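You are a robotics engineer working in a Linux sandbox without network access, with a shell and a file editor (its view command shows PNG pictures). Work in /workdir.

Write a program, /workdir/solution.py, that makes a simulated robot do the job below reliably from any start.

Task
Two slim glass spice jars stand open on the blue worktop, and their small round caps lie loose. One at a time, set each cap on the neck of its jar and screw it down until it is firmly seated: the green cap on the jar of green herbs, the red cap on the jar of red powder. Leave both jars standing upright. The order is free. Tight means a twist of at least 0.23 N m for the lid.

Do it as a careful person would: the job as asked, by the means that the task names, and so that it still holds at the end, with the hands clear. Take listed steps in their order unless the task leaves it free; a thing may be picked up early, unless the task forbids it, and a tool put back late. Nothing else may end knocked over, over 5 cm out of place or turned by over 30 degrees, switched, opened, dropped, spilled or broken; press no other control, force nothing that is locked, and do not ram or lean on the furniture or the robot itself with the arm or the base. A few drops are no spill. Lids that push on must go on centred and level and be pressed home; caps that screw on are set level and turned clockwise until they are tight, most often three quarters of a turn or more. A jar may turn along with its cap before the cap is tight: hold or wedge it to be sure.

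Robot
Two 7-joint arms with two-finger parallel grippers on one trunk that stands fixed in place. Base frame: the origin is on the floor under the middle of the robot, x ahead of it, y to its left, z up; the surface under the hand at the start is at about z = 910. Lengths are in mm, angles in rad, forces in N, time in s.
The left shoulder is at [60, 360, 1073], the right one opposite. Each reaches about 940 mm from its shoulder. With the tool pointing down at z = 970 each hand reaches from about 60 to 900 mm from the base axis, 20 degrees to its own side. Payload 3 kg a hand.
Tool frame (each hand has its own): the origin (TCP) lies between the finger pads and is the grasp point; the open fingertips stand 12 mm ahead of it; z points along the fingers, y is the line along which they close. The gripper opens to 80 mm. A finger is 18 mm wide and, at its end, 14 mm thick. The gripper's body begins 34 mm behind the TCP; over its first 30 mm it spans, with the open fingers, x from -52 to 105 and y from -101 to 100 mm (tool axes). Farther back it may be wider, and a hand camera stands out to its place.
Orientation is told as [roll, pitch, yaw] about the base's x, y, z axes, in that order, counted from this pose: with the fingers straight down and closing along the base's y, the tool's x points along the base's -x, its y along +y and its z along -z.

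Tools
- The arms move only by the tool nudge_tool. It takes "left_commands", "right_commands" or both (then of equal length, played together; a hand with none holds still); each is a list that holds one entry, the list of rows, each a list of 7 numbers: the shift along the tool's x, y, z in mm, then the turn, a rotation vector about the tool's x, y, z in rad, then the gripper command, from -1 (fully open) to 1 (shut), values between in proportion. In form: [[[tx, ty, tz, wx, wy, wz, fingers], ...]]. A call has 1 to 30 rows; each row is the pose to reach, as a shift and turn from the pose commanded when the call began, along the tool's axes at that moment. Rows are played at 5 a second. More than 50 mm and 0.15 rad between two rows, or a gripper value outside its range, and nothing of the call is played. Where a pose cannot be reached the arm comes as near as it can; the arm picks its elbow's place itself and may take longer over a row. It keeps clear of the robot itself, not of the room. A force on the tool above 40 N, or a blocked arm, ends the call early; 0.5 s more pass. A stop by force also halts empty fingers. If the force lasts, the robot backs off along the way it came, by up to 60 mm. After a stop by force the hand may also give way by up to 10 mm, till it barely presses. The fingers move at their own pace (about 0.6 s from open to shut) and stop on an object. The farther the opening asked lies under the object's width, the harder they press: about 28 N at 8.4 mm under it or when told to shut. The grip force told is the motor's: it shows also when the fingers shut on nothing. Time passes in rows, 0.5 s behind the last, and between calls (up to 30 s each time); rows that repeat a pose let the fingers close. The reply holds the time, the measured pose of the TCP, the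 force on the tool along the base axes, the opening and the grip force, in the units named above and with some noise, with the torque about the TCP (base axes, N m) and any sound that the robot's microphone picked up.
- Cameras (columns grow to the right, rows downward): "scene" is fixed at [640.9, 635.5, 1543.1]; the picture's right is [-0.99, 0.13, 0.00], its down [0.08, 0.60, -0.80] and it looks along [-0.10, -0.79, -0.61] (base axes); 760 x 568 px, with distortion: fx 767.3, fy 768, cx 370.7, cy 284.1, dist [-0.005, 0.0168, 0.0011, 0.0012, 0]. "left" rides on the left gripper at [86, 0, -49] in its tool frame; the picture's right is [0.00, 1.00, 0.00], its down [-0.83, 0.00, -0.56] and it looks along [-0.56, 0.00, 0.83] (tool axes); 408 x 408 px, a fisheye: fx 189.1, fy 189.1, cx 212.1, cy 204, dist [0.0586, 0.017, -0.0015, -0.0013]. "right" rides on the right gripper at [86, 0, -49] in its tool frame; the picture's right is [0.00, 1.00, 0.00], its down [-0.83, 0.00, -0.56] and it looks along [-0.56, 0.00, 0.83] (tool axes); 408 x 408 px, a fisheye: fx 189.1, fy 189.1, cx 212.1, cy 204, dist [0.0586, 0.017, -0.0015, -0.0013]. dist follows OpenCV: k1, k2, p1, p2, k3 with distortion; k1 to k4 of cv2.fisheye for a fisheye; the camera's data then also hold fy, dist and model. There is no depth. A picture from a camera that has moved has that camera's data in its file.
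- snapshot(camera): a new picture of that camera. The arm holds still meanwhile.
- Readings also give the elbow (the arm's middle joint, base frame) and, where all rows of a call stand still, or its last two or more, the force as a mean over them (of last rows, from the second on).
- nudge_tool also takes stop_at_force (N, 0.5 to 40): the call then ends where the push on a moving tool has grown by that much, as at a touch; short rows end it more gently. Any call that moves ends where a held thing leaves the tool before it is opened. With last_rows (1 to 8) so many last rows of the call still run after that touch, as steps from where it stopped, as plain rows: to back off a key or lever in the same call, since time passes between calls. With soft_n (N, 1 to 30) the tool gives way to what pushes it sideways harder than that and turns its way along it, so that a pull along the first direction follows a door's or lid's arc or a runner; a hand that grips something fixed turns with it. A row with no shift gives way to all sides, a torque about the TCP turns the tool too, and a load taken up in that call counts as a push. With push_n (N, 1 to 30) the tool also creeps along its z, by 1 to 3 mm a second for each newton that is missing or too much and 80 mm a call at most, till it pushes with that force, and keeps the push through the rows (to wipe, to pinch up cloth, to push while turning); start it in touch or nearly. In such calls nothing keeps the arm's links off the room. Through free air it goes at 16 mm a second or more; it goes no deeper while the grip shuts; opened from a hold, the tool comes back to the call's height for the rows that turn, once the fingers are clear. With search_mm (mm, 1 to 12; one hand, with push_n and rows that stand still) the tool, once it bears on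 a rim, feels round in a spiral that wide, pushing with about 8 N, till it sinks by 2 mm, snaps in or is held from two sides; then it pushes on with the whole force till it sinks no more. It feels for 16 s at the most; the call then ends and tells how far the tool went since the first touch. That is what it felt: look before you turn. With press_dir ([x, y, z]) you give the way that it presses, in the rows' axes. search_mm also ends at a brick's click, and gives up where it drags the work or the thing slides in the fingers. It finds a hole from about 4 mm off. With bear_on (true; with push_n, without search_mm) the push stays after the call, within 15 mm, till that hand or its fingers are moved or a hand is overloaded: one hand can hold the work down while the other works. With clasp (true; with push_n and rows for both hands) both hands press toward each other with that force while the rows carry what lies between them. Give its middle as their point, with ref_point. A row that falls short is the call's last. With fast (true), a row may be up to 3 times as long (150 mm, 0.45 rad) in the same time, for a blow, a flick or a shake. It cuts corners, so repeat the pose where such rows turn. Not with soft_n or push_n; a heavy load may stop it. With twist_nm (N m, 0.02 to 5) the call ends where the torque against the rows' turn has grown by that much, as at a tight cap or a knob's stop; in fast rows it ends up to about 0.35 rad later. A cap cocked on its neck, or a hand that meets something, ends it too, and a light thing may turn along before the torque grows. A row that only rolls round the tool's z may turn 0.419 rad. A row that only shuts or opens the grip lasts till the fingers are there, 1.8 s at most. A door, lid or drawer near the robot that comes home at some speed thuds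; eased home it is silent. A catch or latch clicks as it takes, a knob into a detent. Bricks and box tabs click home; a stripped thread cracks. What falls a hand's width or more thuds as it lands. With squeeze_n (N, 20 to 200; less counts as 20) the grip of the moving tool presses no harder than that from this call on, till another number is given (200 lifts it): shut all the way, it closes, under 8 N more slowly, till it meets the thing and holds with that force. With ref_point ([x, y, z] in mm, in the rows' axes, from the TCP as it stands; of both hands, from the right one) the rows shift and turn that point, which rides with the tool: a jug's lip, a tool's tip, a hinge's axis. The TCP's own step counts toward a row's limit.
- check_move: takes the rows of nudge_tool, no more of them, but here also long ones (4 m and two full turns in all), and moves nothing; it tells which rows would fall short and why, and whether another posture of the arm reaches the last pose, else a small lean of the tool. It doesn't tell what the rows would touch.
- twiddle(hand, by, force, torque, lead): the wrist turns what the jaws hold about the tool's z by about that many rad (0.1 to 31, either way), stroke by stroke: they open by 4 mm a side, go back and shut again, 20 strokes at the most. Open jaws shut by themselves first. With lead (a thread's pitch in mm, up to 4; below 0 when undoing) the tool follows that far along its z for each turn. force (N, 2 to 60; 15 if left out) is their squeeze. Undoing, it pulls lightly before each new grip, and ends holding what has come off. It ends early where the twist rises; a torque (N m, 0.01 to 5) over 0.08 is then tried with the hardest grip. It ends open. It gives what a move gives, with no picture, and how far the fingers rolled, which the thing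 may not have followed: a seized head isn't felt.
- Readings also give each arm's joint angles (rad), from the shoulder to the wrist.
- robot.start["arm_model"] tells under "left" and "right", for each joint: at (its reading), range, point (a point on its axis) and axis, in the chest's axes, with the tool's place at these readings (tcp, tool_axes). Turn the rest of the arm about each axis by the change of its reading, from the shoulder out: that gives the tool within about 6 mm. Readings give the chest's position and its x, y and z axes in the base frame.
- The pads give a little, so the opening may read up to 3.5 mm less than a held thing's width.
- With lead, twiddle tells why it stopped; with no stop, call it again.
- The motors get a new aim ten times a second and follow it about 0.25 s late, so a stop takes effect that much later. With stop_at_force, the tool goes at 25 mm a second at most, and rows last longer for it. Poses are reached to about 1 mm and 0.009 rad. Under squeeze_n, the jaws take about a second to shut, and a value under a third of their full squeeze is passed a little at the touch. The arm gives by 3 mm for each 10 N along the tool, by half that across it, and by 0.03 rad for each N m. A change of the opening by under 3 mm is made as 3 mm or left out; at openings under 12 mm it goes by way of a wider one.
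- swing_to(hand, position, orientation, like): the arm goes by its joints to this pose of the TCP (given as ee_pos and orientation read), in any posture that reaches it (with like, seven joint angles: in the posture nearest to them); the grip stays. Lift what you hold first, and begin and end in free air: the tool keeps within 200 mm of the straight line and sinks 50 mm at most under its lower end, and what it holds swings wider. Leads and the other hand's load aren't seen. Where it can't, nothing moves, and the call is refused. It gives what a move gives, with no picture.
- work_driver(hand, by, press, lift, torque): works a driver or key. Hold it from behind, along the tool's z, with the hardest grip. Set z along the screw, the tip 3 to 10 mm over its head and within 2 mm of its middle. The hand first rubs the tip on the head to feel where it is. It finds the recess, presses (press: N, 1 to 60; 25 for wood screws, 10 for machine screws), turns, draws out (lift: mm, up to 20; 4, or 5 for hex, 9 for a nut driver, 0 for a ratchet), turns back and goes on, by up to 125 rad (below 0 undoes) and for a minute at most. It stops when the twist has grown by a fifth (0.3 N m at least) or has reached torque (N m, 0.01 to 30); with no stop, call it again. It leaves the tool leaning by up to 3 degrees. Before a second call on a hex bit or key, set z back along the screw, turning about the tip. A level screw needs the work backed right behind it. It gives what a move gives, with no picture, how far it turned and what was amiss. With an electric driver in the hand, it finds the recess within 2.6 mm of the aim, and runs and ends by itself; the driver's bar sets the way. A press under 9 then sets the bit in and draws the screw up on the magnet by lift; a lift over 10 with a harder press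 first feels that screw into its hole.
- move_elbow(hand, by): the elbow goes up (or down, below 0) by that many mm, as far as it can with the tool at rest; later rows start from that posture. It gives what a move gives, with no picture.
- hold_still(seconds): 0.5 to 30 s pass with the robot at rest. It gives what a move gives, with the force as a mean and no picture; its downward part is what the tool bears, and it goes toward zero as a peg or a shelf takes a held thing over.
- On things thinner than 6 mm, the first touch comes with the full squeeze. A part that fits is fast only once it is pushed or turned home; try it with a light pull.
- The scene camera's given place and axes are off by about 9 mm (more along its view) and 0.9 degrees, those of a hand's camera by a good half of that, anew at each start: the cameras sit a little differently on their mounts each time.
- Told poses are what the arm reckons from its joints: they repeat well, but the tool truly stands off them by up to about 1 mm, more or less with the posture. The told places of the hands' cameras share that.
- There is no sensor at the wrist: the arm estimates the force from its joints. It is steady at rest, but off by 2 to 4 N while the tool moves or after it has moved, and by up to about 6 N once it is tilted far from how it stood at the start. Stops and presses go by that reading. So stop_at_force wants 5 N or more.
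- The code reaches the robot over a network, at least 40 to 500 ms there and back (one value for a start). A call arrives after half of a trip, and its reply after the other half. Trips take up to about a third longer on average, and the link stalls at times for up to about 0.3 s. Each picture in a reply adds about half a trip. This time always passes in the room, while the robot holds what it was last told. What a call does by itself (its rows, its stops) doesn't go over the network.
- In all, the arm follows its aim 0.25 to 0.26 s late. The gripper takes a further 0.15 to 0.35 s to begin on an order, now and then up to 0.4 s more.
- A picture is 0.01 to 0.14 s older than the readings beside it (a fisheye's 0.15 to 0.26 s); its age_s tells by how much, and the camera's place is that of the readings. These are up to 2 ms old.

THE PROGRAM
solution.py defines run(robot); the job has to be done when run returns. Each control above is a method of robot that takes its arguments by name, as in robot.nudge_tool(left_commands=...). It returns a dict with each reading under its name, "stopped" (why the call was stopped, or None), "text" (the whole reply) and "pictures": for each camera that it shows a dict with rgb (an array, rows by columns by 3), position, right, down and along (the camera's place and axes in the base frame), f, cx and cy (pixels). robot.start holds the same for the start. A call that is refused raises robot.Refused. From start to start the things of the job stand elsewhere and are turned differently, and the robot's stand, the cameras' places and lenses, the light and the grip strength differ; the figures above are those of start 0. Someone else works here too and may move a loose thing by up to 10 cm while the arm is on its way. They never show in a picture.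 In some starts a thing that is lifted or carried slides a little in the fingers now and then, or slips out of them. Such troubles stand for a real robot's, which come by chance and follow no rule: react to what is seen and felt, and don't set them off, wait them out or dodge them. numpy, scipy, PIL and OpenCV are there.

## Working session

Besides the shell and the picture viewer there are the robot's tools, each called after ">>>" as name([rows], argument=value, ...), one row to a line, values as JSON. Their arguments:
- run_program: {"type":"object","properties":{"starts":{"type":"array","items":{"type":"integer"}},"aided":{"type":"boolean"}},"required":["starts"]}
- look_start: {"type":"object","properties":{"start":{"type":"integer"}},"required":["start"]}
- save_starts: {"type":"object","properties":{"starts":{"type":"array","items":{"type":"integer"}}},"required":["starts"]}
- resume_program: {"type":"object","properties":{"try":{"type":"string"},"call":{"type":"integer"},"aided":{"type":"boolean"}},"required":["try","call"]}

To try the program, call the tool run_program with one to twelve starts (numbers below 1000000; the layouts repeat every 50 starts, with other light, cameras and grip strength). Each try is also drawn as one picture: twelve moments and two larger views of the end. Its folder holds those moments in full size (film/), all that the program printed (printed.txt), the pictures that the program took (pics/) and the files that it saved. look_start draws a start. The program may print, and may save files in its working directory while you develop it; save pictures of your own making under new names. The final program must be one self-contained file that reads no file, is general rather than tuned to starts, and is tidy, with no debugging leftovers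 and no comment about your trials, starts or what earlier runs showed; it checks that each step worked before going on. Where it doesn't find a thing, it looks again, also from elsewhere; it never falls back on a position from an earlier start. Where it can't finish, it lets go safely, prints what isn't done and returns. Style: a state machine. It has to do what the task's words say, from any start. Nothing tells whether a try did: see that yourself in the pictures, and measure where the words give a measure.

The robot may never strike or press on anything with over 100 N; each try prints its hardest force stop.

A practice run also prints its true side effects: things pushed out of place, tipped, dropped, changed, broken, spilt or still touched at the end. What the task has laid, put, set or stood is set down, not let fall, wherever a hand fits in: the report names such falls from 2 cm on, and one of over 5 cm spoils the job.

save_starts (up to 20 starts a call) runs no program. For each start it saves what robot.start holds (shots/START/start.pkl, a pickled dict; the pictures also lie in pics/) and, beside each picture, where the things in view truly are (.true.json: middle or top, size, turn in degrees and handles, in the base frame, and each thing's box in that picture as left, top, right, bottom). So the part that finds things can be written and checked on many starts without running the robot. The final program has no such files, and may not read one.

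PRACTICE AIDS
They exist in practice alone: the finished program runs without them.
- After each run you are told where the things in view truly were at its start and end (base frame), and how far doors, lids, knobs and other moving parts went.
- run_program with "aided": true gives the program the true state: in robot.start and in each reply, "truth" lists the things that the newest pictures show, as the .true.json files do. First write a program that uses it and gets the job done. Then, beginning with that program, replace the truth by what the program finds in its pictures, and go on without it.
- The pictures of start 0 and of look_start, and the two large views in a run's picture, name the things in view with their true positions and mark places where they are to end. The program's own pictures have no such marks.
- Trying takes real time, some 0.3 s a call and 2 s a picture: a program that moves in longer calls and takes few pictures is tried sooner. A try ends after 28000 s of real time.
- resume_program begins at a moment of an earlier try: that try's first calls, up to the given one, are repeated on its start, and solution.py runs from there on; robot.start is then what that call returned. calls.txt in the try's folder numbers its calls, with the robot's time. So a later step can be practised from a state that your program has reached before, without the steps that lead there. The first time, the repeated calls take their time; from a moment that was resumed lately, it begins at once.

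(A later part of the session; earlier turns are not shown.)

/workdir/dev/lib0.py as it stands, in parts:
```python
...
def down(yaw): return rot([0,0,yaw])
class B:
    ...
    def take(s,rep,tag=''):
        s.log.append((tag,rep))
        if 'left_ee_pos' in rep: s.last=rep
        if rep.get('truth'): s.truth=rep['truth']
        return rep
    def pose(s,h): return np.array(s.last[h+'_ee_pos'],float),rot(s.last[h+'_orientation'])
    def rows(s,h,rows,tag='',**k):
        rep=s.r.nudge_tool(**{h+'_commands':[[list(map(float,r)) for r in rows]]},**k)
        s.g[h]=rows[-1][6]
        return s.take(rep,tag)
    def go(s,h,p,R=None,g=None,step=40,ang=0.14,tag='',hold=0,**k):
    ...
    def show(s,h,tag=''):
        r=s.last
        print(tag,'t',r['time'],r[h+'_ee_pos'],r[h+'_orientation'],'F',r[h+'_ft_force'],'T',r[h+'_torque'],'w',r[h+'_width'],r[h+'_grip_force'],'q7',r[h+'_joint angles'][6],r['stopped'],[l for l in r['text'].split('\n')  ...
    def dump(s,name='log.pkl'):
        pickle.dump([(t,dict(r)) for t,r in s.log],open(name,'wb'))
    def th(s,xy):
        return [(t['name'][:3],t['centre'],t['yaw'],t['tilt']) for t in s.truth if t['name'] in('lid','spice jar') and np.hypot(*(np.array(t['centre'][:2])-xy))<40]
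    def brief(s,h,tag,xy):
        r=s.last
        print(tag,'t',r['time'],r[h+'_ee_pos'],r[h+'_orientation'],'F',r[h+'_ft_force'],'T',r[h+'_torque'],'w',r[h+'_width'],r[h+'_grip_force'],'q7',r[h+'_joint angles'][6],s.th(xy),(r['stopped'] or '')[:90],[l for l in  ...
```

View /workdir/dev/z.png

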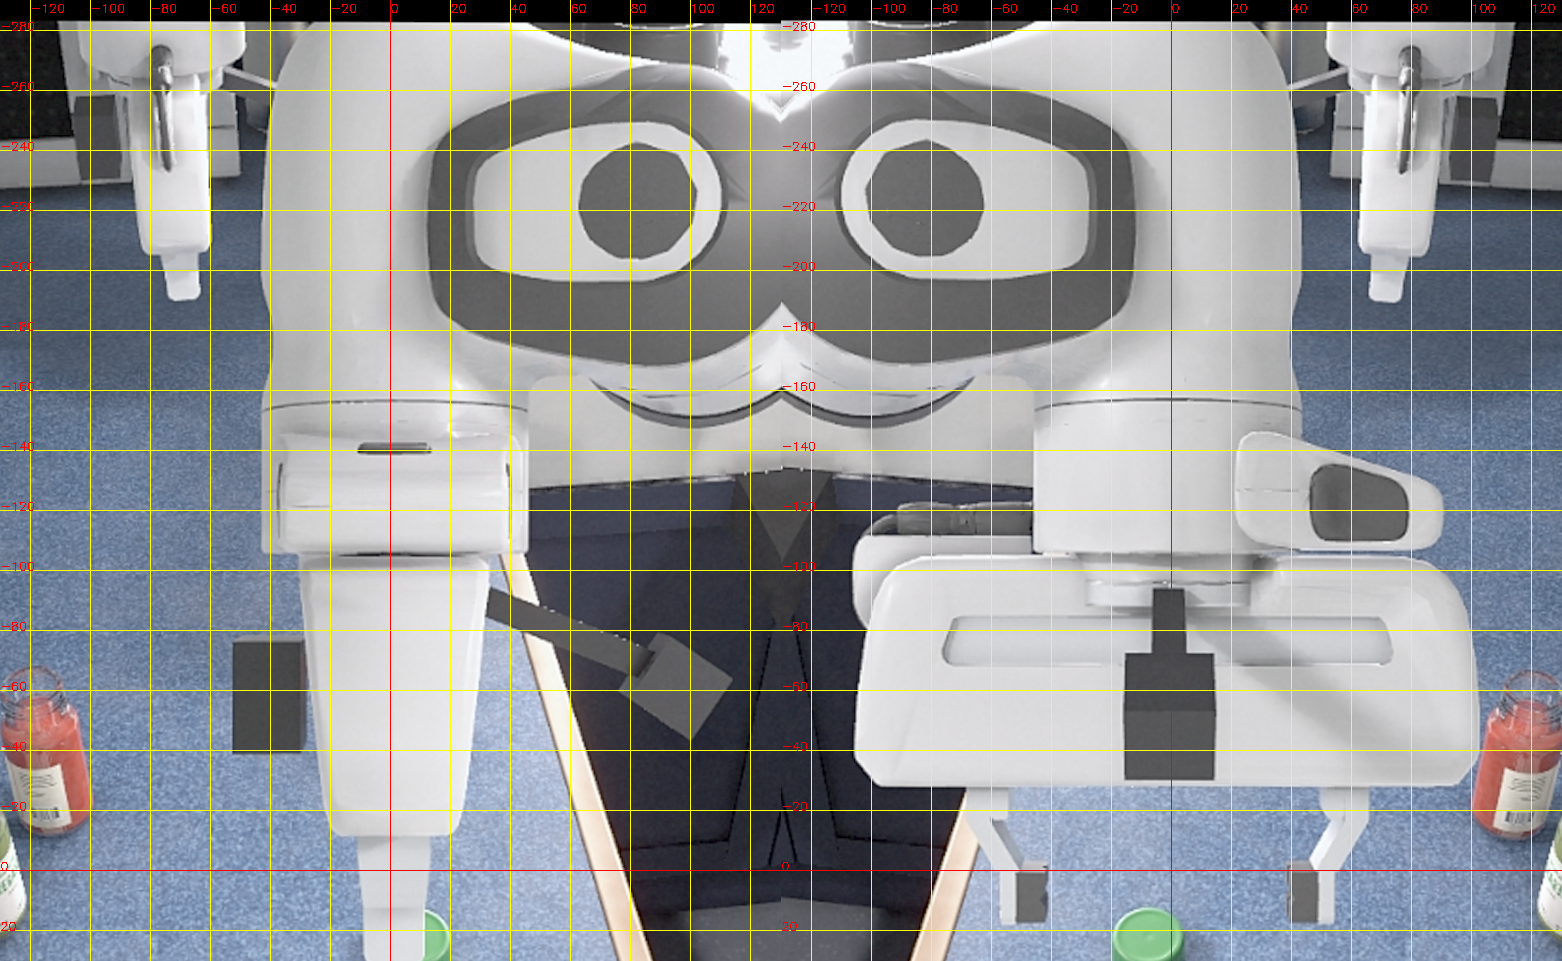

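```bash
cd /workdir; cat > dev/kin.py <<'E'
import numpy as np
from scipy.spatial.transform import Rotation as Ro
class Arm:
    def __init__(s,m,chest=np.array([0,0,1073.])):
        s.at=np.array(m['at']); s.lim=np.array(m['range']); s.pt=np.array(m['point'])+chest
        s.ax=np.array(m['axis']); s.ax/=np.linalg.norm(s.ax,axis=1)[:,None]
        s.tcp=np.array(m['tcp'])+chest; s.R=Ro.from_matrix(np.array(m['tool_axes']).T).as_matrix()
    def fk(s,q):
        q=np.atleast_2d(q); n=len(q); R=np.tile(np.eye(3),(n,1,1)); t=np.zeros((n,3)); P=[];A=[]
        for j in range(7):
            P.append(R@s.pt[j]+t); A.append(R@s.ax[j])
            Rj=Ro.from_rotvec((q[:,j]-s.at[j])[:,None]*s.ax[j]).as_matrix()
            t=t+np.einsum('nij,nj->ni',R,s.pt[j]-Rj@s.pt[j]); R=R@Rj
        return R@s.tcp+t,R@s.R,np.stack(P,1),np.stack(A,1)
    def step(s,q,p,R,W=np.ones(7),lam=1e-4):
        tp,tR,P,A=s.fk(q)
        e=np.concatenate([(p-tp)/1000,Ro.from_matrix(R@tR.transpose(0,2,1)).as_rotvec()*0.3],1)
        J=np.concatenate([np.cross(A,(tp[:,None]-P)/1000),A*0.3],2).transpose(0,2,1)*W
        dq=np.einsum('nji,nj->ni',J,np.linalg.solve(J@J.transpose(0,2,1)+lam*np.eye(6),e[...,None])[...,0])*W
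        return dq,np.linalg.norm(e,axis=1)*1000
def side(beta,theta):
    z=np.array([np.cos(beta)*np.cos(theta),np.sin(beta)*np.cos(theta),-np.sin(theta)])
    x=np.array([np.cos(beta)*np.sin(theta),np.sin(beta)*np.sin(theta),np.cos(theta)])
    return np.column_stack([x,np.cross(z,x),z])
E
cat > dev/k1.py <<'E'
import pickle,sys; sys.path.insert(0,'dev')
from kin import *
np.set_printoptions(precision=2,suppress=True,linewidth=200)
s=pickle.load(open('shots/1/start.pkl','rb'))
for h,sg in(('right',1),('left',-1)):
  a=Arm(s['arm_model'][h])
  for xy in [(560,0),(560,-150*sg),(700,-100*sg)]:
    for beta in [30,50,70,90,110,130]:
        b=np.radians(beta*sg)
        q=a.at[None].copy(); p0=a.tcp; p1=np.array([*xy,1150.])
        R0=a.R; R1=side(b,np.pi/2)
        def follow(q,pa,Ra,pb,Rb,n=30):
            w=Ro.from_matrix(Rb@Ra.T).as_rotvec()
            for k in list(range(1,n+1))+[n]*5:
                dq,e=a.step(q,pa+(pb-pa)*k/n,Ro.from_rotvec(w*k/n).as_matrix()@Ra); q=q+dq
            return q,e
        q,e=follow(q,p0,R0,p1,R1); q1=q.copy()
        R2=side(b,np.radians(8)); p2=np.array([*xy,965.])
        q,e=follow(q,p1,R1,p2,R2)
        tp,tR,P,A=a.fk(q)
        print(h,xy,beta,'q7top',q1[0,6].round(2),'q',q[0],'e',e[0].round(1),'elbow',P[0,3].round(),'wrist',P[0,4].round(),'bulge z',(P[0,4]+80*A[0,5])[2].round()-52)
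E
python3 dev/k1.py
```

```text
right (560, 0) 30 q7top 3.29 q [ 0.26  0.24  0.38  2.36 -2.98  0.89  6.11] e 0.0 elbow [ 196. -291. 1362.] wrist [ 401. -110. 1080.] bulge z 1014.0
right (560, 0) 50 q7top 2.94 q [0.16 0.25 0.39 2.35 2.73 0.87 0.13] e 0.0 elbow [ 206. -304. 1360.] wrist [ 427. -141. 1080.] bulge z 1038.0
right (560, 0) 70 q7top 2.59 q [0.02 0.31 0.44 2.28 2.18 0.96 0.38] e 0.0 elbow [ 228. -322. 1351.] wrist [ 463. -171. 1075.] bulge z 1052.0
right (560, 0) 90 q7top 2.24 q [-0.08  0.42  0.47  2.15  1.68  1.11  0.57] e 0.0 elbow [ 260. -339. 1331.] wrist [ 512. -195. 1067.] bulge z 1058.0
right (560, 0) 110 q7top 1.89 q [-0.13  0.58  0.49  1.94  1.26  1.3   0.73] e 0.0 elbow [ 297. -352. 1297.] wrist [ 572. -204. 1059.] bulge z 1060.0
right (560, 0) 130 q7top 1.54 q [-0.09  0.77  0.49  1.64  0.94  1.57  0.84] e 0.0 elbow [ 334. -347. 1250.] wrist [ 636. -193. 1052.] bulge z 1059.0
right (560, -150) 30 q7top 3.0 q [ 0.52  0.06 -0.17  2.61  2.94  0.96  0.1 ] e 0.0 elbow [ 153. -322. 1384.] wrist [ 388. -238. 1081.] bulge z 1037.0
right (560, -150) 50 q7top 2.65 q [0.19 0.1  0.03 2.56 2.38 1.06 0.32] e 0.0 elbow [ 171. -336. 1379.] wrist [ 414. -280. 1077.] bulge z 1050.0
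right (560, -150) 70 q7top 2.3 q [0.04 0.19 0.06 2.45 1.9  1.22 0.47] e 0.0 elbow [ 200. -349. 1368.] wrist [ 456. -319. 1071.] bulge z 1056.0
right (560, -150) 90 q7top 1.95 q [-0.09  0.32  0.13  2.26  1.5   1.4   0.57] e 0.0 elbow [ 238. -365. 1347.] wrist [ 512. -345. 1067.] bulge z 1058.0
right (560, -150) 110 q7top 1.6 q [-0.16  0.48  0.19  2.01  1.17  1.59  0.64] e 0.0 elbow [ 277. -378. 1316.] wrist [ 577. -351. 1064.] bulge z 1059.0
right (560, -150) 130 q7top 1.26 q [-0.15  0.66  0.24  1.72  0.89  1.82  0.69] e 0.0 elbow [ 316. -379. 1275.] wrist [ 643. -336. 1061.] bulge z 1060.0
right (700, -100) 30 q7top 3.04 q [-0.37  1.    0.84  2.1  -0.21 -1.01  2.53] e 0.0 elbow [ 357. -411. 1198.] wrist [ 488. -163.  923.] bulge z 917.0
right (700, -100) 50 q7top 2.69 q [-0.37  0.55  0.7   2.02  2.27  0.71  0.24] e 0.0 elbow [ 283. -390. 1310.] wrist [ 560. -234. 1078.] bulge z 1046.0
right (700, -100) 70 q7top 2.34 q [-0.35  0.6   0.6   1.94  1.72  0.89  0.59] e 0.0 elbow [ 296. -395. 1296.] wrist [ 587. -266. 1066.] bulge z 1058.0
right (700, -100) 90 q7top 2.0 q [-0.32  0.72  0.54  1.74  1.3   1.15  0.81] e 0.0 elbow [ 322. -403. 1264.] wrist [ 637. -297. 1054.] bulge z 1059.0
right (700, -100) 110 q7top 1.65 q [-0.26  0.91  0.5   1.4   0.98  1.48  0.95] e 0.0 elbow [ 355. -398. 1209.] wrist [ 700. -310. 1044.] bulge z 1057.0
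right (700, -100) 130 q7top 1.3 q [-0.12  1.25  0.5   0.77  0.75  1.93  1.12] e 0.0 elbow [ 385. -359. 1102.] wrist [ 768. -304. 1032.] bulge z 1051.0
left (560, 0) 30 q7top 3.26 q [ 0.46  0.23  0.19  2.36 -2.98  0.89  6.16] e 0.0 elbow [ 188.  279. 1363.] wrist [ 399.  106. 1080.] bulge z 1038.0
left (560, 0) 50 q7top 2.91 q [0.38 0.24 0.17 2.35 2.73 0.89 0.18] e 0.0 elbow [ 197.  290. 1361.] wrist [ 424.  138. 1080.] bulge z 1014.0
left (560, 0) 70 q7top 2.57 q [0.24 0.29 0.21 2.29 2.2  1.01 0.41] e 0.0 elbow [ 219.  304. 1353.] wrist [ 461.  170. 1074.] bulge z 990.0
left (560, 0) 90 q7top 2.22 q [0.11 0.39 0.26 2.15 1.73 1.18 0.58] e 0.0 elbow [ 252.  317. 1334.] wrist [ 512.  195. 1067.] bulge z 971.0
left (560, 0) 110 q7top 1.87 q [0.03 0.54 0.3  1.93 1.34 1.38 0.71] e 0.0 elbow [ 290.  328. 1302.] wrist [ 573.  203. 1060.] bulge z 957.0
left (560, 0) 130 q7top 1.52 q [0.03 0.73 0.33 1.63 1.02 1.63 0.81] e 0.0 elbow [ 329.  326. 1256.] wrist [ 638.  191. 1054.] bulge z 945.0
left (560, 150) 30 q7top 3.01 q [ 0.99  0.07 -0.63  2.61  2.94  0.97  0.13] e 0.0 elbow [ 150.  312. 1383.] wrist [ 387.  236. 1080.] bulge z 1018.0
left (560, 150) 50 q7top 2.66 q [ 0.43  0.1  -0.2   2.57  2.39  1.08  0.34] e 0.0 elbow [ 169.  329. 1379.] wrist [ 413.  279. 1076.] bulge z 998.0
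left (560, 150) 70 q7top 2.31 q [ 0.24  0.19 -0.13  2.45  1.92  1.25  0.48] e 0.0 elbow [ 199.  338. 1368.] wrist [ 455.  318. 1071.] bulge z 982.0
left (560, 150) 90 q7top 1.96 q [ 0.07  0.32 -0.04  2.26  1.53  1.45  0.57] e 0.0 elbow [ 237.  350. 1347.] wrist [ 513.  345. 1067.] bulge z 972.0
left (560, 150) 110 q7top 1.61 q [-0.02  0.47  0.04  2.01  1.21  1.65  0.63] e 0.0 elbow [ 277.  361. 1317.] wrist [ 578.  351. 1064.] bulge z 966.0
left (560, 150) 130 q7top 1.26 q [-0.04  0.65  0.11  1.72  0.94  1.87  0.66] e 0.0 elbow [ 316.  362. 1276.] wrist [ 644.  334. 1063.] bulge z 962.0
left (700, 100) 30 q7top 2.99 q [-0.54  1.21  1.09  2.12 -0.16 -0.97  2.19] e 0.0 elbow [ 362.  457. 1149.] wrist [481. 144. 943.] bulge z 827.0
left (700, 100) 50 q7top 2.65 q [-0.09  0.46  0.39  2.04  2.31  0.82  0.35] e 0.0 elbow [ 271.  347. 1322.] wrist [ 553.  229. 1076.] bulge z 997.0
left (700, 100) 70 q7top 2.3 q [-0.14  0.54  0.36  1.94  1.81  1.    0.61] e 0.0 elbow [ 290.  363. 1305.] wrist [ 586.  266. 1065.] bulge z 968.0
left (700, 100) 90 q7top 1.96 q [-0.18  0.68  0.35  1.73  1.39  1.24  0.79] e 0.0 elbow [ 319.  377. 1271.] wrist [ 638.  296. 1055.] bulge z 947.0
left (700, 100) 110 q7top 1.62 q [-0.16  0.88  0.35  1.39  1.07  1.55  0.92] e 0.0 elbow [ 354.  380. 1214.] wrist [ 702.  310. 1046.] bulge z 931.0
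left (700, 100) 130 q7top 1.27 q [-0.08  1.24  0.39  0.76  0.84  1.96  1.1 ] e 0.0 elbow [ 385.  353. 1104.] wrist [ 768.  303. 1034.] bulge z 911.0
```

```bash
cd /workdir; cat >> dev/lib0.py <<'E'
    def swing(s,h,p,R,like=None):
        rpy=Ro.from_matrix(R@R0.T).as_euler('xyz')
        k={} if like is None else {'like':list(map(float,like))}
        return s.take(s.r.swing_to(hand=h,position=list(map(float,p)),orientation=list(map(float,rpy)),**k))
    def both(s,tag,xy):
        r=s.last
        print(tag,'t',r['time'],'| L',r['left_ee_pos'],'F',r['left_ft_force'],'T',r['left_torque'],'w',r['left_width'],r['left_grip_force'],'| R',r['right_ee_pos'],'F',r['right_ft_force'],'T',r['right_torque'],'w',r['right_width'],r['right_grip_force'],s.th(xy),(r['stopped'] or '')[:200],[l for l in r['text'].split('\n') if not l.startswith(('left','right','chest','time','stopped'))])
def lean(g,a):
    x=np.array([np.cos(g)*np.cos(a),np.sin(g)*np.cos(a),-np.sin(a)]); z=np.array([-np.cos(g)*np.sin(a),-np.sin(g)*np.sin(a),-np.cos(a)])
    return np.column_stack([x,np.cross(z,x),z])
E
cat > dev/e4.py <<'E'
def run(robot):
    b=B(robot); jar=np.array([672,-96.]); D=np.radians
    try:
        h='right'
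        b.rows(h,[[0,0,0,0,0,0,-1]]); b.both('open',jar)
        b.go(h,[*jar,1130]); b.both('up',jar)
        jar=np.array(b.th(jar)[0][1][:2])
        be=D(80); Rh=lean(be,D(-82)); u=np.array([np.cos(be),np.sin(be),0])
        P=np.array([*jar,965.])-3*Rh[:,2]
        b.swing(h,P-70*u+[0,0,130],Rh,like=[-0.3,0.6,0.55,1.9,1.5,1.0,0.7]); b.show(h,'swing'); print(b.last['right_joint angles'])
        b.go(h,P-70*u,Rh); b.show(h); print(b.last['right_joint angles'])
        b.take(robot.snapshot(camera='right'))
        b.go(h,P,Rh,step=15); b.show(h); print(b.last['right_joint angles'])
        b.take(robot.snapshot(camera='right'))
        b.rows(h,[[0,0,0,0,0,0,1]]); b.both('hold',jar)
        h='left'
        Rc=lean(be+D(20),D(30)); C=np.array([*jar,1009.])-3.5*Rc[:,2]
        b.go(h,C-60*Rc[:,2],Rc); b.both('pre',jar); print(b.last['left_joint angles'])
        b.take(robot.snapshot(camera='left'))
        b.go(h,C,Rc,step=15); b.both('at',jar)
        b.take(robot.snapshot(camera='left')); b.take(robot.snapshot(camera='right')); b.take(robot.snapshot(camera='scene'))
        b.rows(h,[[0,0,0,0,0,0,1]]); b.both('grip',jar)
        ax=Rc.T@np.array([0,0,-1.])
        for i in range(20):
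            b.rows(h,[[0,0,0,*(0.03*ax),1]],ref_point=[0,0,3.5]); b.both('turn',jar)
            if i%4==3: b.take(robot.hold_still(seconds=1.0)); b.both('   still',jar)
    finally:
        b.dump()
E
cat dev/lib0.py dev/e4.py > solution.py
```

```text
(no output)
```

>>> resume_program(try="004_start1", call=37, aided=true)

```text
start 1: the program ran to its end; ended at 100 s after 40 calls; force stops 0; side effects: spice is still touched; spice/cap is still touched; picture: runs/007_start1/film.png
truly, at the start (base frame, mm): spice jar middle [561.0, 24.0, 960.0], turned 161.0 degrees; spice jar middle [669.0, -95.0, 960.0], turned 107.0 degrees; lid middle [468.0, 20.0, 919.0], turned -90.0 degrees; lid middle [468.0, -180.0, 919.0], turned -90.0 degrees; cooker oven dial middle [448.0, 342.0, 857.0], turned to 0.0 degrees (shut 0.0, open 260.0); cooker-side drawer middle [606.0, 80.0, 771.0], slid to 0.0 (shut 0.0, open 380.0); cooker front right knob middle [448.0, 473.0, 857.0], turned to 180.0 degrees (shut 180.0, open 0.0)
truly, at the end (base frame, mm): spice jar middle [561.0, 24.0, 960.0], turned 161.0 degrees; spice jar middle [675.0, -86.0, 960.0], turned 25.0 degrees; lid middle [675.0, -86.0, 1005.0], turned 21.0 degrees; lid middle [468.0, 20.0, 919.0], turned -90.0 degrees
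truly, parts that move: cooker oven dial turns from 0 (shut) to 260 (open) degrees: 0 at the start, 0 to 0 on the way, 0 at the end; cooker-side drawer slides from 0 (shut) to 380 (open) mm: 0 at the start, 0 to 0 on the way, 0 at the end; cooker front right knob turns from 180 (shut) to 0 (open) degrees: 180 at the start, 180 to 180 on the way, 180 at the end
0, 965.0] F [-1.7, -0.4, 0.1] T [0.17, 0.18, -1.01] w 41.3 42.3 [('spi', [675.0, -87.0, 960.0], 31.0, 0), ('lid', [675.0, -87.0, 1005.0], 28.0, 0)]  []
turn t 91.5 | L [675.1, -86.2, 1011.2] F [-1.4, -0.1, 0.2] T [0.11, -0.08, 1.1] w 37.8 42.7 | R [674.4, -90.0, 965.0] F [-2.4, -0.7, 0.3] T [0.21, -0.06, -1.43] w 41.3 42.6 [('spi', [675.0, -87.0, 960.0], 31.0, 0), ('lid', [675.0, -87.0, 1005.0], 27.0, 0)]  []
turn t 92.3 | L [675.5, -86.4, 1011.0] F [-3.6, -0.6, 0.6] T [0.32, -0.14, 1.51] w 37.8 42.9 | R [674.5, -90.2, 965.0] F [-3.7, -0.1, 1.7] T [0.18, 0.02, -1.98] w 41.3 43.1 [('spi', [675.0, -87.0, 960.0], 30.0, 0), ('lid', [675.0, -87.0, 1005.0], 26.0, 0)]  []
turn t 93.0 | L [674.9, -85.8, 1011.1] F [-1.6, -1.4, 0.9] T [0.36, -0.13, 1.36] w 38.1 43.2 | R [674.2, -90.1, 965.0] F [-3.7, 0.0, 1.8] T [0.15, 0.0, -1.88] w 41.3 42.2 [('spi', [675.0, -87.0, 960.0], 30.0, 0), ('lid', [675.0, -87.0, 1005.0], 26.0, 0)]  []
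   still t 94.6 | L [674.9, -85.8, 1011.1] F [-1.3, -1.6, 0.5] T [0.34, -0.16, 1.35] w 38.1 42.7 | R [674.2, -90.1, 965.0] F [-4.2, 0.1, 1.8] T [0.13, -0.02, -1.87] w 41.3 42.4 [('spi', [675.0, -87.0, 960.0], 30.0, 0), ('lid', [675.0, -87.0, 1005.0], 26.0, 0)]  []
turn t 95.4 | L [674.5, -86.4, 1011.1] F [-1.6, -0.4, 0.5] T [0.26, 0.04, 1.3] w 38.1 42.8 | R [674.0, -90.0, 965.0] F [-4.4, 0.3, 1.1] T [0.24, 0.04, -1.79] w 41.3 42.8 [('spi', [675.0, -87.0, 960.0], 30.0, 0), ('lid', [675.0, -87.0, 1005.0], 26.0, 0)]  []
turn t 96.2 | L [675.0, -86.9, 1011.1] F [-4.2, -0.2, 0.0] T [0.09, -0.07, 1.64] w 38.1 43.0 | R [674.5, -90.2, 965.0] F [-3.1, 0.2, 0.4] T [0.35, 0.06, -2.01] w 41.3 41.7 [('spi', [675.0, -87.0, 960.0], 30.0, 0), ('lid', [675.0, -87.0, 1005.0], 25.0, 0)]  []
turn t 96.9 | L [675.3, -86.1, 1011.1] F [-4.3, 0.4, 0.4] T [0.15, 0.05, 1.06] w 38.1 43.1 | R [674.4, -90.5, 965.0] F [-2.9, -3.1, 0.2] T [0.24, 0.06, -1.51] w 41.9 43.1 [('spi', [675.0, -86.0, 960.0], 27.0, 0), ('lid', [676.0, -86.0, 1005.0], 23.0, 0)]  []
turn t 97.9 | L [675.3, -85.6, 1011.1] F [-1.2, -0.2, 0.3] T [0.16, -0.18, 1.05] w 38.1 42.5 | R [674.4, -90.8, 965.2] F [-3.3, -2.2, 0.0] T [0.32, -0.01, -1.48] w 41.9 43.2 [('spi', [675.0, -86.0, 960.0], 25.0, 0), ('lid', [676.0, -86.0, 1005.0], 21.0, 0)]  []
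   still t 99.5 | L [675.2, -85.6, 1011.1] F [-1.3, 1.4, 0.1] T [0.21, -0.11, 1.01] w 38.1 42.7 | R [674.3, -90.8, 965.2] F [-2.8, -3.1, -0.6] T [0.4, 0.02, -1.4] w 41.9 43.3 [('spi', [675.0, -86.0, 960.0], 25.0, 0), ('lid', [675.0, -86.0, 1005.0], 21.0, 0)]  []
```

```bash
cd /workdir; d=$(ls -d runs/* | tail -1); echo $d; cat $d/printed.txt | sed 's/, /,/g'
```

```text
runs/007_start1
open t 59.5 | L [602.8,193.5,1153.7] F [0.6,1.4,-0.3] T [-0.12,0.05,-0.08] w 80.0 0.1 | R [670.8,-95.4,1005.0] F [-1.6,-0.1,1.8] T [-0.01,-0.23,-0.02] w 79.7 0.0 [('spi',[674.0,-87.0,960.0],32.0,0),('lid',[674.0,-87.0,1005.0],49.0,0)]  []
up t 60.9 | L [602.9,193.5,1153.6] F [1.1,1.3,-1.0] T [-0.12,0.12,-0.06] w 80.0 0.1 | R [671.6,-95.6,1118.5] F [-0.4,1.2,-0.3] T [-0.01,-0.05,-0.21] w 79.7 0.1 [('spi',[674.0,-87.0,960.0],32.0,0),('lid',[674.0,-87.0,1005.0],49.0,0)]  []
swing t 63.9 [661.3,-159.3,1095.7] [-0.024,1.43,-1.77] F [-4.4,-0.9,0.0] T [0.06,0.05,-0.44] w 79.7 0.1 q7 0.895 None []
[-0.524,0.274,0.611,2.037,1.497,1.192,0.895]
 t 65.3 [661.5,-158.8,965.3] [0.016,1.433,-1.724] F [-4.8,-2.1,-0.2] T [0.13,0.03,-0.49] w 79.7 0.0 q7 0.658 None ["right joints allow a turn about the tool's z of: [1.396,-4.363]"]
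[-0.463,0.541,0.559,2.018,1.477,1.122,0.658]
 t 67.0 [674.2,-90.0,964.7] [-0.009,1.431,-1.759] F [-4.3,-4.0,-0.2] T [0.17,0.0,-0.3] w 79.7 0.1 q7 0.66 None ["right joints allow a turn about the tool's z of: [1.396,-4.189]"]
[-0.354,0.6,0.599,1.943,1.55,1.0,0.66]
hold t 69.1 | L [602.8,193.4,1153.7] F [0.9,0.9,-0.4] T [-0.08,0.1,0.0] w 80.0 0.0 | R [674.1,-89.9,965.0] F [-4.8,-3.7,0.4] T [0.07,0.01,-0.37] w 41.3 42.6 [('spi',[675.0,-87.0,960.0],33.0,0),('lid',[675.0,-87.0,1005.0],49.0,0)]  []
pre t 71.8 | L [668.3,-55.1,1064.6] F [-0.3,1.1,0.7] T [0.02,-0.14,-0.05] w 80.0 0.0 | R [673.8,-89.9,965.0] F [-4.4,-1.6,0.9] T [0.09,0.1,-0.31] w 41.3 42.8 [('spi',[674.0,-87.0,960.0],33.0,0),('lid',[674.0,-87.0,1005.0],49.0,0)]  []
[0.222,0.454,0.374,1.618,0.332,0.775,-1.068]
at t 73.5 | L [674.2,-86.2,1011.6] F [-0.7,0.9,0.8] T [0.04,-0.13,0.03] w 80.0 0.1 | R [673.8,-89.8,965.0] F [-5.2,-1.2,1.0] T [0.08,0.07,-0.43] w 41.3 42.7 [('spi',[674.0,-87.0,960.0],33.0,0),('lid',[674.0,-87.0,1005.0],49.0,0)]  []
grip t 75.8 | L [674.4,-85.9,1011.3] F [-0.7,0.2,1.0] T [-0.03,-0.09,0.05] w 37.8 42.8 | R [673.8,-89.9,965.0] F [-4.9,-1.5,0.7] T [0.05,0.03,-0.43] w 41.3 42.3 [('spi',[674.0,-87.0,960.0],33.0,0),('lid',[674.0,-87.0,1005.0],49.0,0)]  []
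turn t 76.6 | L [674.4,-85.9,1011.3] F [-0.1,0.0,0.1] T [-0.15,-0.01,0.25] w 37.8 42.8 | R [673.8,-89.9,965.0] F [-4.9,-1.2,1.0] T [-0.01,0.06,-0.57] w 41.3 42.5 [('spi',[674.0,-87.0,960.0],32.0,0),('lid',[674.0,-87.0,1005.0],48.0,0)]  []
turn t 77.4 | L [674.6,-86.1,1011.3] F [-1.1,1.1,0.3] T [-0.01,-0.09,0.29] w 37.8 42.7 | R [674.0,-90.0,965.0] F [-4.4,-1.6,1.0] T [-0.01,0.1,-0.62] w 41.3 42.7 [('spi',[675.0,-87.0,960.0],32.0,0),('lid',[675.0,-87.0,1005.0],46.0,0)]  []
turn t 78.2 | L [674.7,-86.0,1011.3] F [-1.3,0.8,1.1] T [0.14,-0.04,0.32] w 37.8 43.1 | R [674.0,-90.0,965.0] F [-3.7,-1.2,0.8] T [0.0,0.13,-0.64] w 41.3 42.1 [('spi',[675.0,-87.0,960.0],32.0,0),('lid',[675.0,-87.0,1005.0],44.0,0)]  []
turn t 78.9 | L [674.6,-86.0,1011.3] F [-1.9,0.8,0.6] T [0.1,0.0,0.35] w 37.8 42.7 | R [674.0,-89.9,965.0] F [-3.6,-1.3,0.8] T [0.01,0.11,-0.67] w 41.3 42.5 [('spi',[675.0,-87.0,960.0],32.0,0),('lid',[675.0,-87.0,1005.0],42.0,0)]  []
   still t 80.5 | L [674.6,-86.1,1011.3] F [-1.9,0.9,0.4] T [0.1,-0.02,0.35] w 37.8 43.0 | R [674.0,-89.9,965.0] F [-3.3,-1.0,1.0] T [-0.01,0.12,-0.66] w 41.3 42.7 [('spi',[675.0,-87.0,960.0],32.0,0),('lid',[675.0,-87.0,1005.0],42.0,0)]  []
turn t 81.3 | L [674.7,-86.1,1011.3] F [-1.3,1.0,0.4] T [0.1,0.05,0.32] w 37.8 42.8 | R [674.1,-90.0,965.0] F [-3.4,-1.4,1.3] T [-0.02,0.11,-0.69] w 41.3 42.2 [('spi',[675.0,-87.0,960.0],32.0,0),('lid',[675.0,-87.0,1005.0],41.0,0)]  []
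turn t 82.1 | L [674.6,-86.1,1011.3] F [-1.3,1.5,0.1] T [0.01,-0.11,0.3] w 37.8 42.9 | R [674.0,-90.0,965.0] F [-3.4,-1.4,1.1] T [0.02,0.15,-0.7] w 41.3 42.7 [('spi',[675.0,-87.0,960.0],32.0,0),('lid',[675.0,-87.0,1005.0],39.0,0)]  []
turn t 82.9 | L [674.6,-86.1,1011.3] F [-0.2,0.5,0.4] T [-0.02,0.01,0.29] w 37.8 42.5 | R [674.1,-90.0,965.0] F [-3.9,-2.3,1.2] T [0.02,0.05,-0.75] w 41.3 42.8 [('spi',[675.0,-87.0,960.0],32.0,0),('lid',[675.0,-87.0,1005.0],38.0,0)]  []
turn t 83.7 | L [674.7,-86.1,1011.3] F [-0.5,-0.3,0.1] T [0.09,0.0,0.48] w 37.8 42.8 | R [674.1,-90.0,965.0] F [-3.7,-2.3,1.0] T [0.03,0.08,-0.78] w 41.3 42.7 [('spi',[675.0,-87.0,960.0],32.0,0),('lid',[675.0,-87.0,1005.0],36.0,0)]  []
   still t 85.2 | L [674.7,-86.1,1011.3] F [-0.8,0.0,-0.3] T [0.1,-0.01,0.46] w 37.8 42.7 | R [674.1,-90.0,965.0] F [-3.1,-2.0,0.8] T [0.06,0.11,-0.76] w 41.3 43.3 [('spi',[675.0,-87.0,960.0],32.0,0),('lid',[675.0,-87.0,1005.0],36.0,0)]  []
turn t 86.0 | L [674.6,-86.2,1011.3] F [-0.9,0.0,-0.1] T [0.21,0.11,0.5] w 37.8 43.2 | R [674.1,-90.0,965.0] F [-3.9,-1.5,0.6] T [0.06,0.01,-0.86] w 41.3 42.0 [('spi',[675.0,-87.0,960.0],32.0,0),('lid',[675.0,-87.0,1005.0],34.0,0)]  []
turn t 86.8 | L [674.8,-86.2,1011.2] F [-1.2,0.2,0.4] T [0.12,-0.01,0.44] w 37.8 42.7 | R [674.2,-90.0,965.0] F [-3.4,-1.7,0.8] T [0.09,0.08,-0.85] w 41.3 42.2 [('spi',[675.0,-87.0,960.0],32.0,0),('lid',[675.0,-87.0,1005.0],32.0,0)]  []
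turn t 87.6 | L [674.9,-86.2,1011.2] F [-2.3,0.5,0.5] T [0.04,-0.16,0.47] w 37.8 42.5 | R [674.2,-90.0,965.0] F [-3.2,-1.5,0.5] T [0.11,0.14,-0.85] w 41.3 42.3 [('spi',[675.0,-87.0,960.0],32.0,0),('lid',[675.0,-87.0,1005.0],30.0,0)]  []
turn t 88.4 | L [674.6,-86.2,1011.2] F [-2.5,0.3,1.0] T [0.04,-0.18,0.58] w 37.8 43.0 | R [674.0,-90.0,965.0] F [-3.7,-1.1,0.9] T [0.04,0.11,-0.86] w 41.3 42.6 [('spi',[675.0,-87.0,960.0],32.0,0),('lid',[675.0,-87.0,1005.0],29.0,0)]  []
   still t 89.9 | L [674.7,-86.2,1011.2] F [-2.7,0.5,0.5] T [0.04,-0.15,0.56] w 37.8 43.1 | R [674.1,-90.0,965.0] F [-3.5,-1.2,0.4] T [0.1,0.11,-0.86] w 41.3 42.4 [('spi',[675.0,-87.0,960.0],32.0,0),('lid',[675.0,-87.0,1005.0],29.0,0)]  []
turn t 90.7 | L [675.1,-86.2,1011.2] F [-2.8,0.3,0.3] T [0.16,-0.3,0.71] w 37.8 42.6 | R [674.3,-90.0,965.0] F [-1.7,-0.4,0.1] T [0.17,0.18,-1.01] w 41.3 42.3 [('spi',[675.0,-87.0,960.0],31.0,0),('lid',[675.0,-87.0,1005.0],28.0,0)]  []
turn t 91.5 | L [675.1,-86.2,1011.2] F [-1.4,-0.1,0.2] T [0.11,-0.08,1.1] w 37.8 42.7 | R [674.4,-90.0,965.0] F [-2.4,-0.7,0.3] T [0.21,-0.06,-1.43] w 41.3 42.6 [('spi',[675.0,-87.0,960.0],31.0,0),('lid',[675.0,-87.0,1005.0],27.0,0)]  []
turn t 92.3 | L [675.5,-86.4,1011.0] F [-3.6,-0.6,0.6] T [0.32,-0.14,1.51] w 37.8 42.9 | R [674.5,-90.2,965.0] F [-3.7,-0.1,1.7] T [0.18,0.02,-1.98] w 41.3 43.1 [('spi',[675.0,-87.0,960.0],30.0,0),('lid',[675.0,-87.0,1005.0],26.0,0)]  []
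turn t 93.0 | L [674.9,-85.8,1011.1] F [-1.6,-1.4,0.9] T [0.36,-0.13,1.36] w 38.1 43.2 | R [674.2,-90.1,965.0] F [-3.7,0.0,1.8] T [0.15,0.0,-1.88] w 41.3 42.2 [('spi',[675.0,-87.0,960.0],30.0,0),('lid',[675.0,-87.0,1005.0],26.0,0)]  []
   still t 94.6 | L [674.9,-85.8,1011.1] F [-1.3,-1.6,0.5] T [0.34,-0.16,1.35] w 38.1 42.7 | R [674.2,-90.1,965.0] F [-4.2,0.1,1.8] T [0.13,-0.02,-1.87] w 41.3 42.4 [('spi',[675.0,-87.0,960.0],30.0,0),('lid',[675.0,-87.0,1005.0],26.0,0)]  []
turn t 95.4 | L [674.5,-86.4,1011.1] F [-1.6,-0.4,0.5] T [0.26,0.04,1.3] w 38.1 42.8 | R [674.0,-90.0,965.0] F [-4.4,0.3,1.1] T [0.24,0.04,-1.79] w 41.3 42.8 [('spi',[675.0,-87.0,960.0],30.0,0),('lid',[675.0,-87.0,1005.0],26.0,0)]  []
turn t 96.2 | L [675.0,-86.9,1011.1] F [-4.2,-0.2,0.0] T [0.09,-0.07,1.64] w 38.1 43.0 | R [674.5,-90.2,965.0] F [-3.1,0.2,0.4] T [0.35,0.06,-2.01] w 41.3 41.7 [('spi',[675.0,-87.0,960.0],30.0,0),('lid',[675.0,-87.0,1005.0],25.0,0)]  []
turn t 96.9 | L [675.3,-86.1,1011.1] F [-4.3,0.4,0.4] T [0.15,0.05,1.06] w 38.1 43.1 | R [674.4,-90.5,965.0] F [-2.9,-3.1,0.2] T [0.24,0.06,-1.51] w 41.9 43.1 [('spi',[675.0,-86.0,960.0],27.0,0),('lid',[676.0,-86.0,1005.0],23.0,0)]  []
turn t 97.9 | L [675.3,-85.6,1011.1] F [-1.2,-0.2,0.3] T [0.16,-0.18,1.05] w 38.1 42.5 | R [674.4,-90.8,965.2] F [-3.3,-2.2,0.0] T [0.32,-0.01,-1.48] w 41.9 43.2 [('spi',[675.0,-86.0,960.0],25.0,0),('lid',[676.0,-86.0,1005.0],21.0,0)]  []
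   still t 99.5 | L [675.2,-85.6,1011.1] F [-1.3,1.4,0.1] T [0.21,-0.11,1.01] w 38.1 42.7 | R [674.3,-90.8,965.2] F [-2.8,-3.1,-0.6] T [0.4,0.02,-1.4] w 41.9 43.3 [('spi',[675.0,-86.0,960.0],25.0,0),('lid',[675.0,-86.0,1005.0],21.0,0)]  []
```

```bash
cd /workdir; head -3 runs/004_start1/calls.txt; tail -2 runs/004_start1/calls.txt; head -3 runs/007_start1/calls.txt; ls runs/007_start1/pics; python3 - <<'E'
import pickle,cv2,numpy as np
L=pickle.load(open('/workdir/runs/007_start1/log.pkl','rb'))
ims=[]
for t,r in L:
    for c,p in r.get('pictures',{}).items():
        im=p['rgb'][:,:,::-1]
        ims.append(cv2.resize(im,(612,612),interpolation=cv2.INTER_CUBIC) if c!='scene' else cv2.resize(im[100:568,100:568],(612,612)))
print(len(ims))
cv2.imwrite('/workdir/dev/z.png',np.vstack([np.hstack(ims[:3]),np.hstack(ims[3:6])]))
E
```

```text
1 1.6 s nudge_tool
2 2.7 s nudge_tool
3 3.9 s nudge_tool
49 73.7 s nudge_tool
50 75.3 s hold_still
1 1.6 s nudge_tool
2 2.7 s nudge_tool
3 3.9 s nudge_tool
056_right.json
056_right.png
058_right.json
058_right.png
062_left.json
062_left.png
064_left.json
064_left.png
065_right.json
065_right.png
066_scene.json
066_scene.png
6
```

View /workdir/dev/z.png

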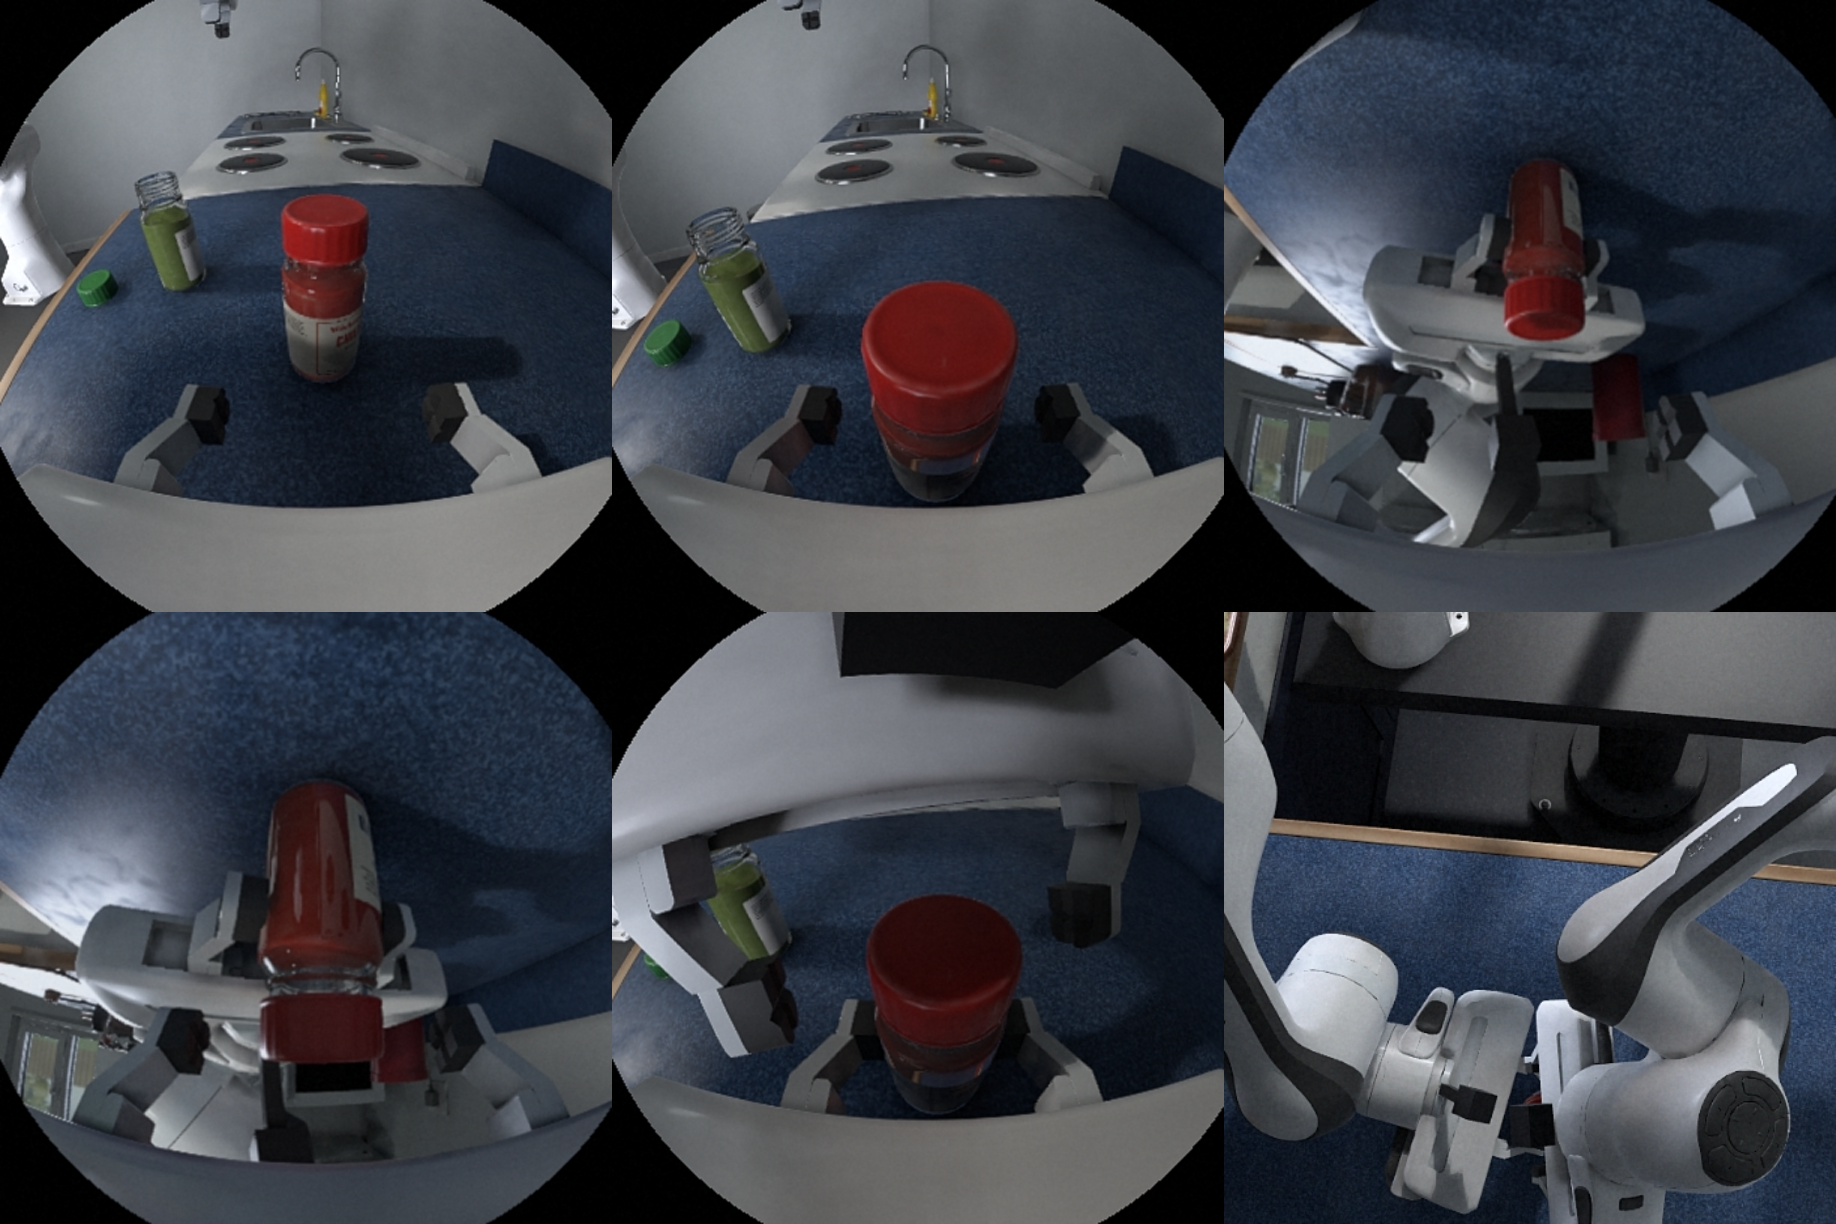

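```bash
cd /workdir; cat > dev/e5.py <<'E'
def run(robot):
    b=B(robot); h='right'; jar=np.array([669,-95.]); D=np.radians
    try:
        for off in [(1.5,0),(0,2.5),(-3.5,0),(0,-5)]:
            jar=np.array(b.th(jar)[0][1][:2])
            b.go(h,[*(jar+off),1035],down(1.8)); b.go(h,[*(jar+off),1035],down(1.8)); b.brief(h,'above%s'%(off,),jar)
            b.go(h,[*(jar+off),1008],down(1.8),step=3,stop_at_force=6); b.brief(h,' touch',jar)
            b.rows(h,[[0,0,0,0,0,0,1]]*5,push_n=8); b.brief(h,' push',jar)
            if b.pose(h)[0][2]>1017:
                b.rows(h,[[0,0,0,0,0,0,1]]*3,push_n=8,search_mm=5); b.brief(h,' search',jar); print(b.last['stopped'])
            p,R=b.pose(h)
            b.go(h,[p[0],p[1],1040],down(1.8),step=5); b.brief(h,' up',jar)
        b.go(h,[468,-180,1050],down(0)); b.go(h,[468,-180,925],down(0),step=20); b.rows(h,[[0,0,0,0,0,0,-1]]); b.go(h,[468,-180,1080],down(0))
        jar=np.array(b.th(jar)[0][1][:2])
        R=lean(D(200),D(25)); P=np.array([*jar,1001.])-3.5*R[:,2]
        b.go(h,P+[0,0,80],R); b.go(h,P,R,step=15); b.brief(h,'neck',jar)
        b.take(robot.snapshot(camera='right'))
        b.rows(h,[[0,0,0,0,0,0,1]]); b.brief(h,'grip',jar)
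        b.go(h,P+[0,0,5],R); b.brief(h,'lift',jar)
        b.take(robot.snapshot(camera='right'))
        j2=jar+[-90,-90]
        b.go(h,P+[-90,-90,5],R,step=15); b.brief(h,'moved',j2)
        b.go(h,P+[-90,-90,-3],R,step=2,stop_at_force=5); b.brief(h,'down',j2)
        b.rows(h,[[0,0,0,0,0,0,-1]]); b.brief(h,'open',j2)
        b.go(h,P+[-90,-90,100],R); b.brief(h,'up',j2)
    finally:
        b.dump()
E
cat dev/lib0.py dev/e5.py > solution.py
```

```text
(no output)
```

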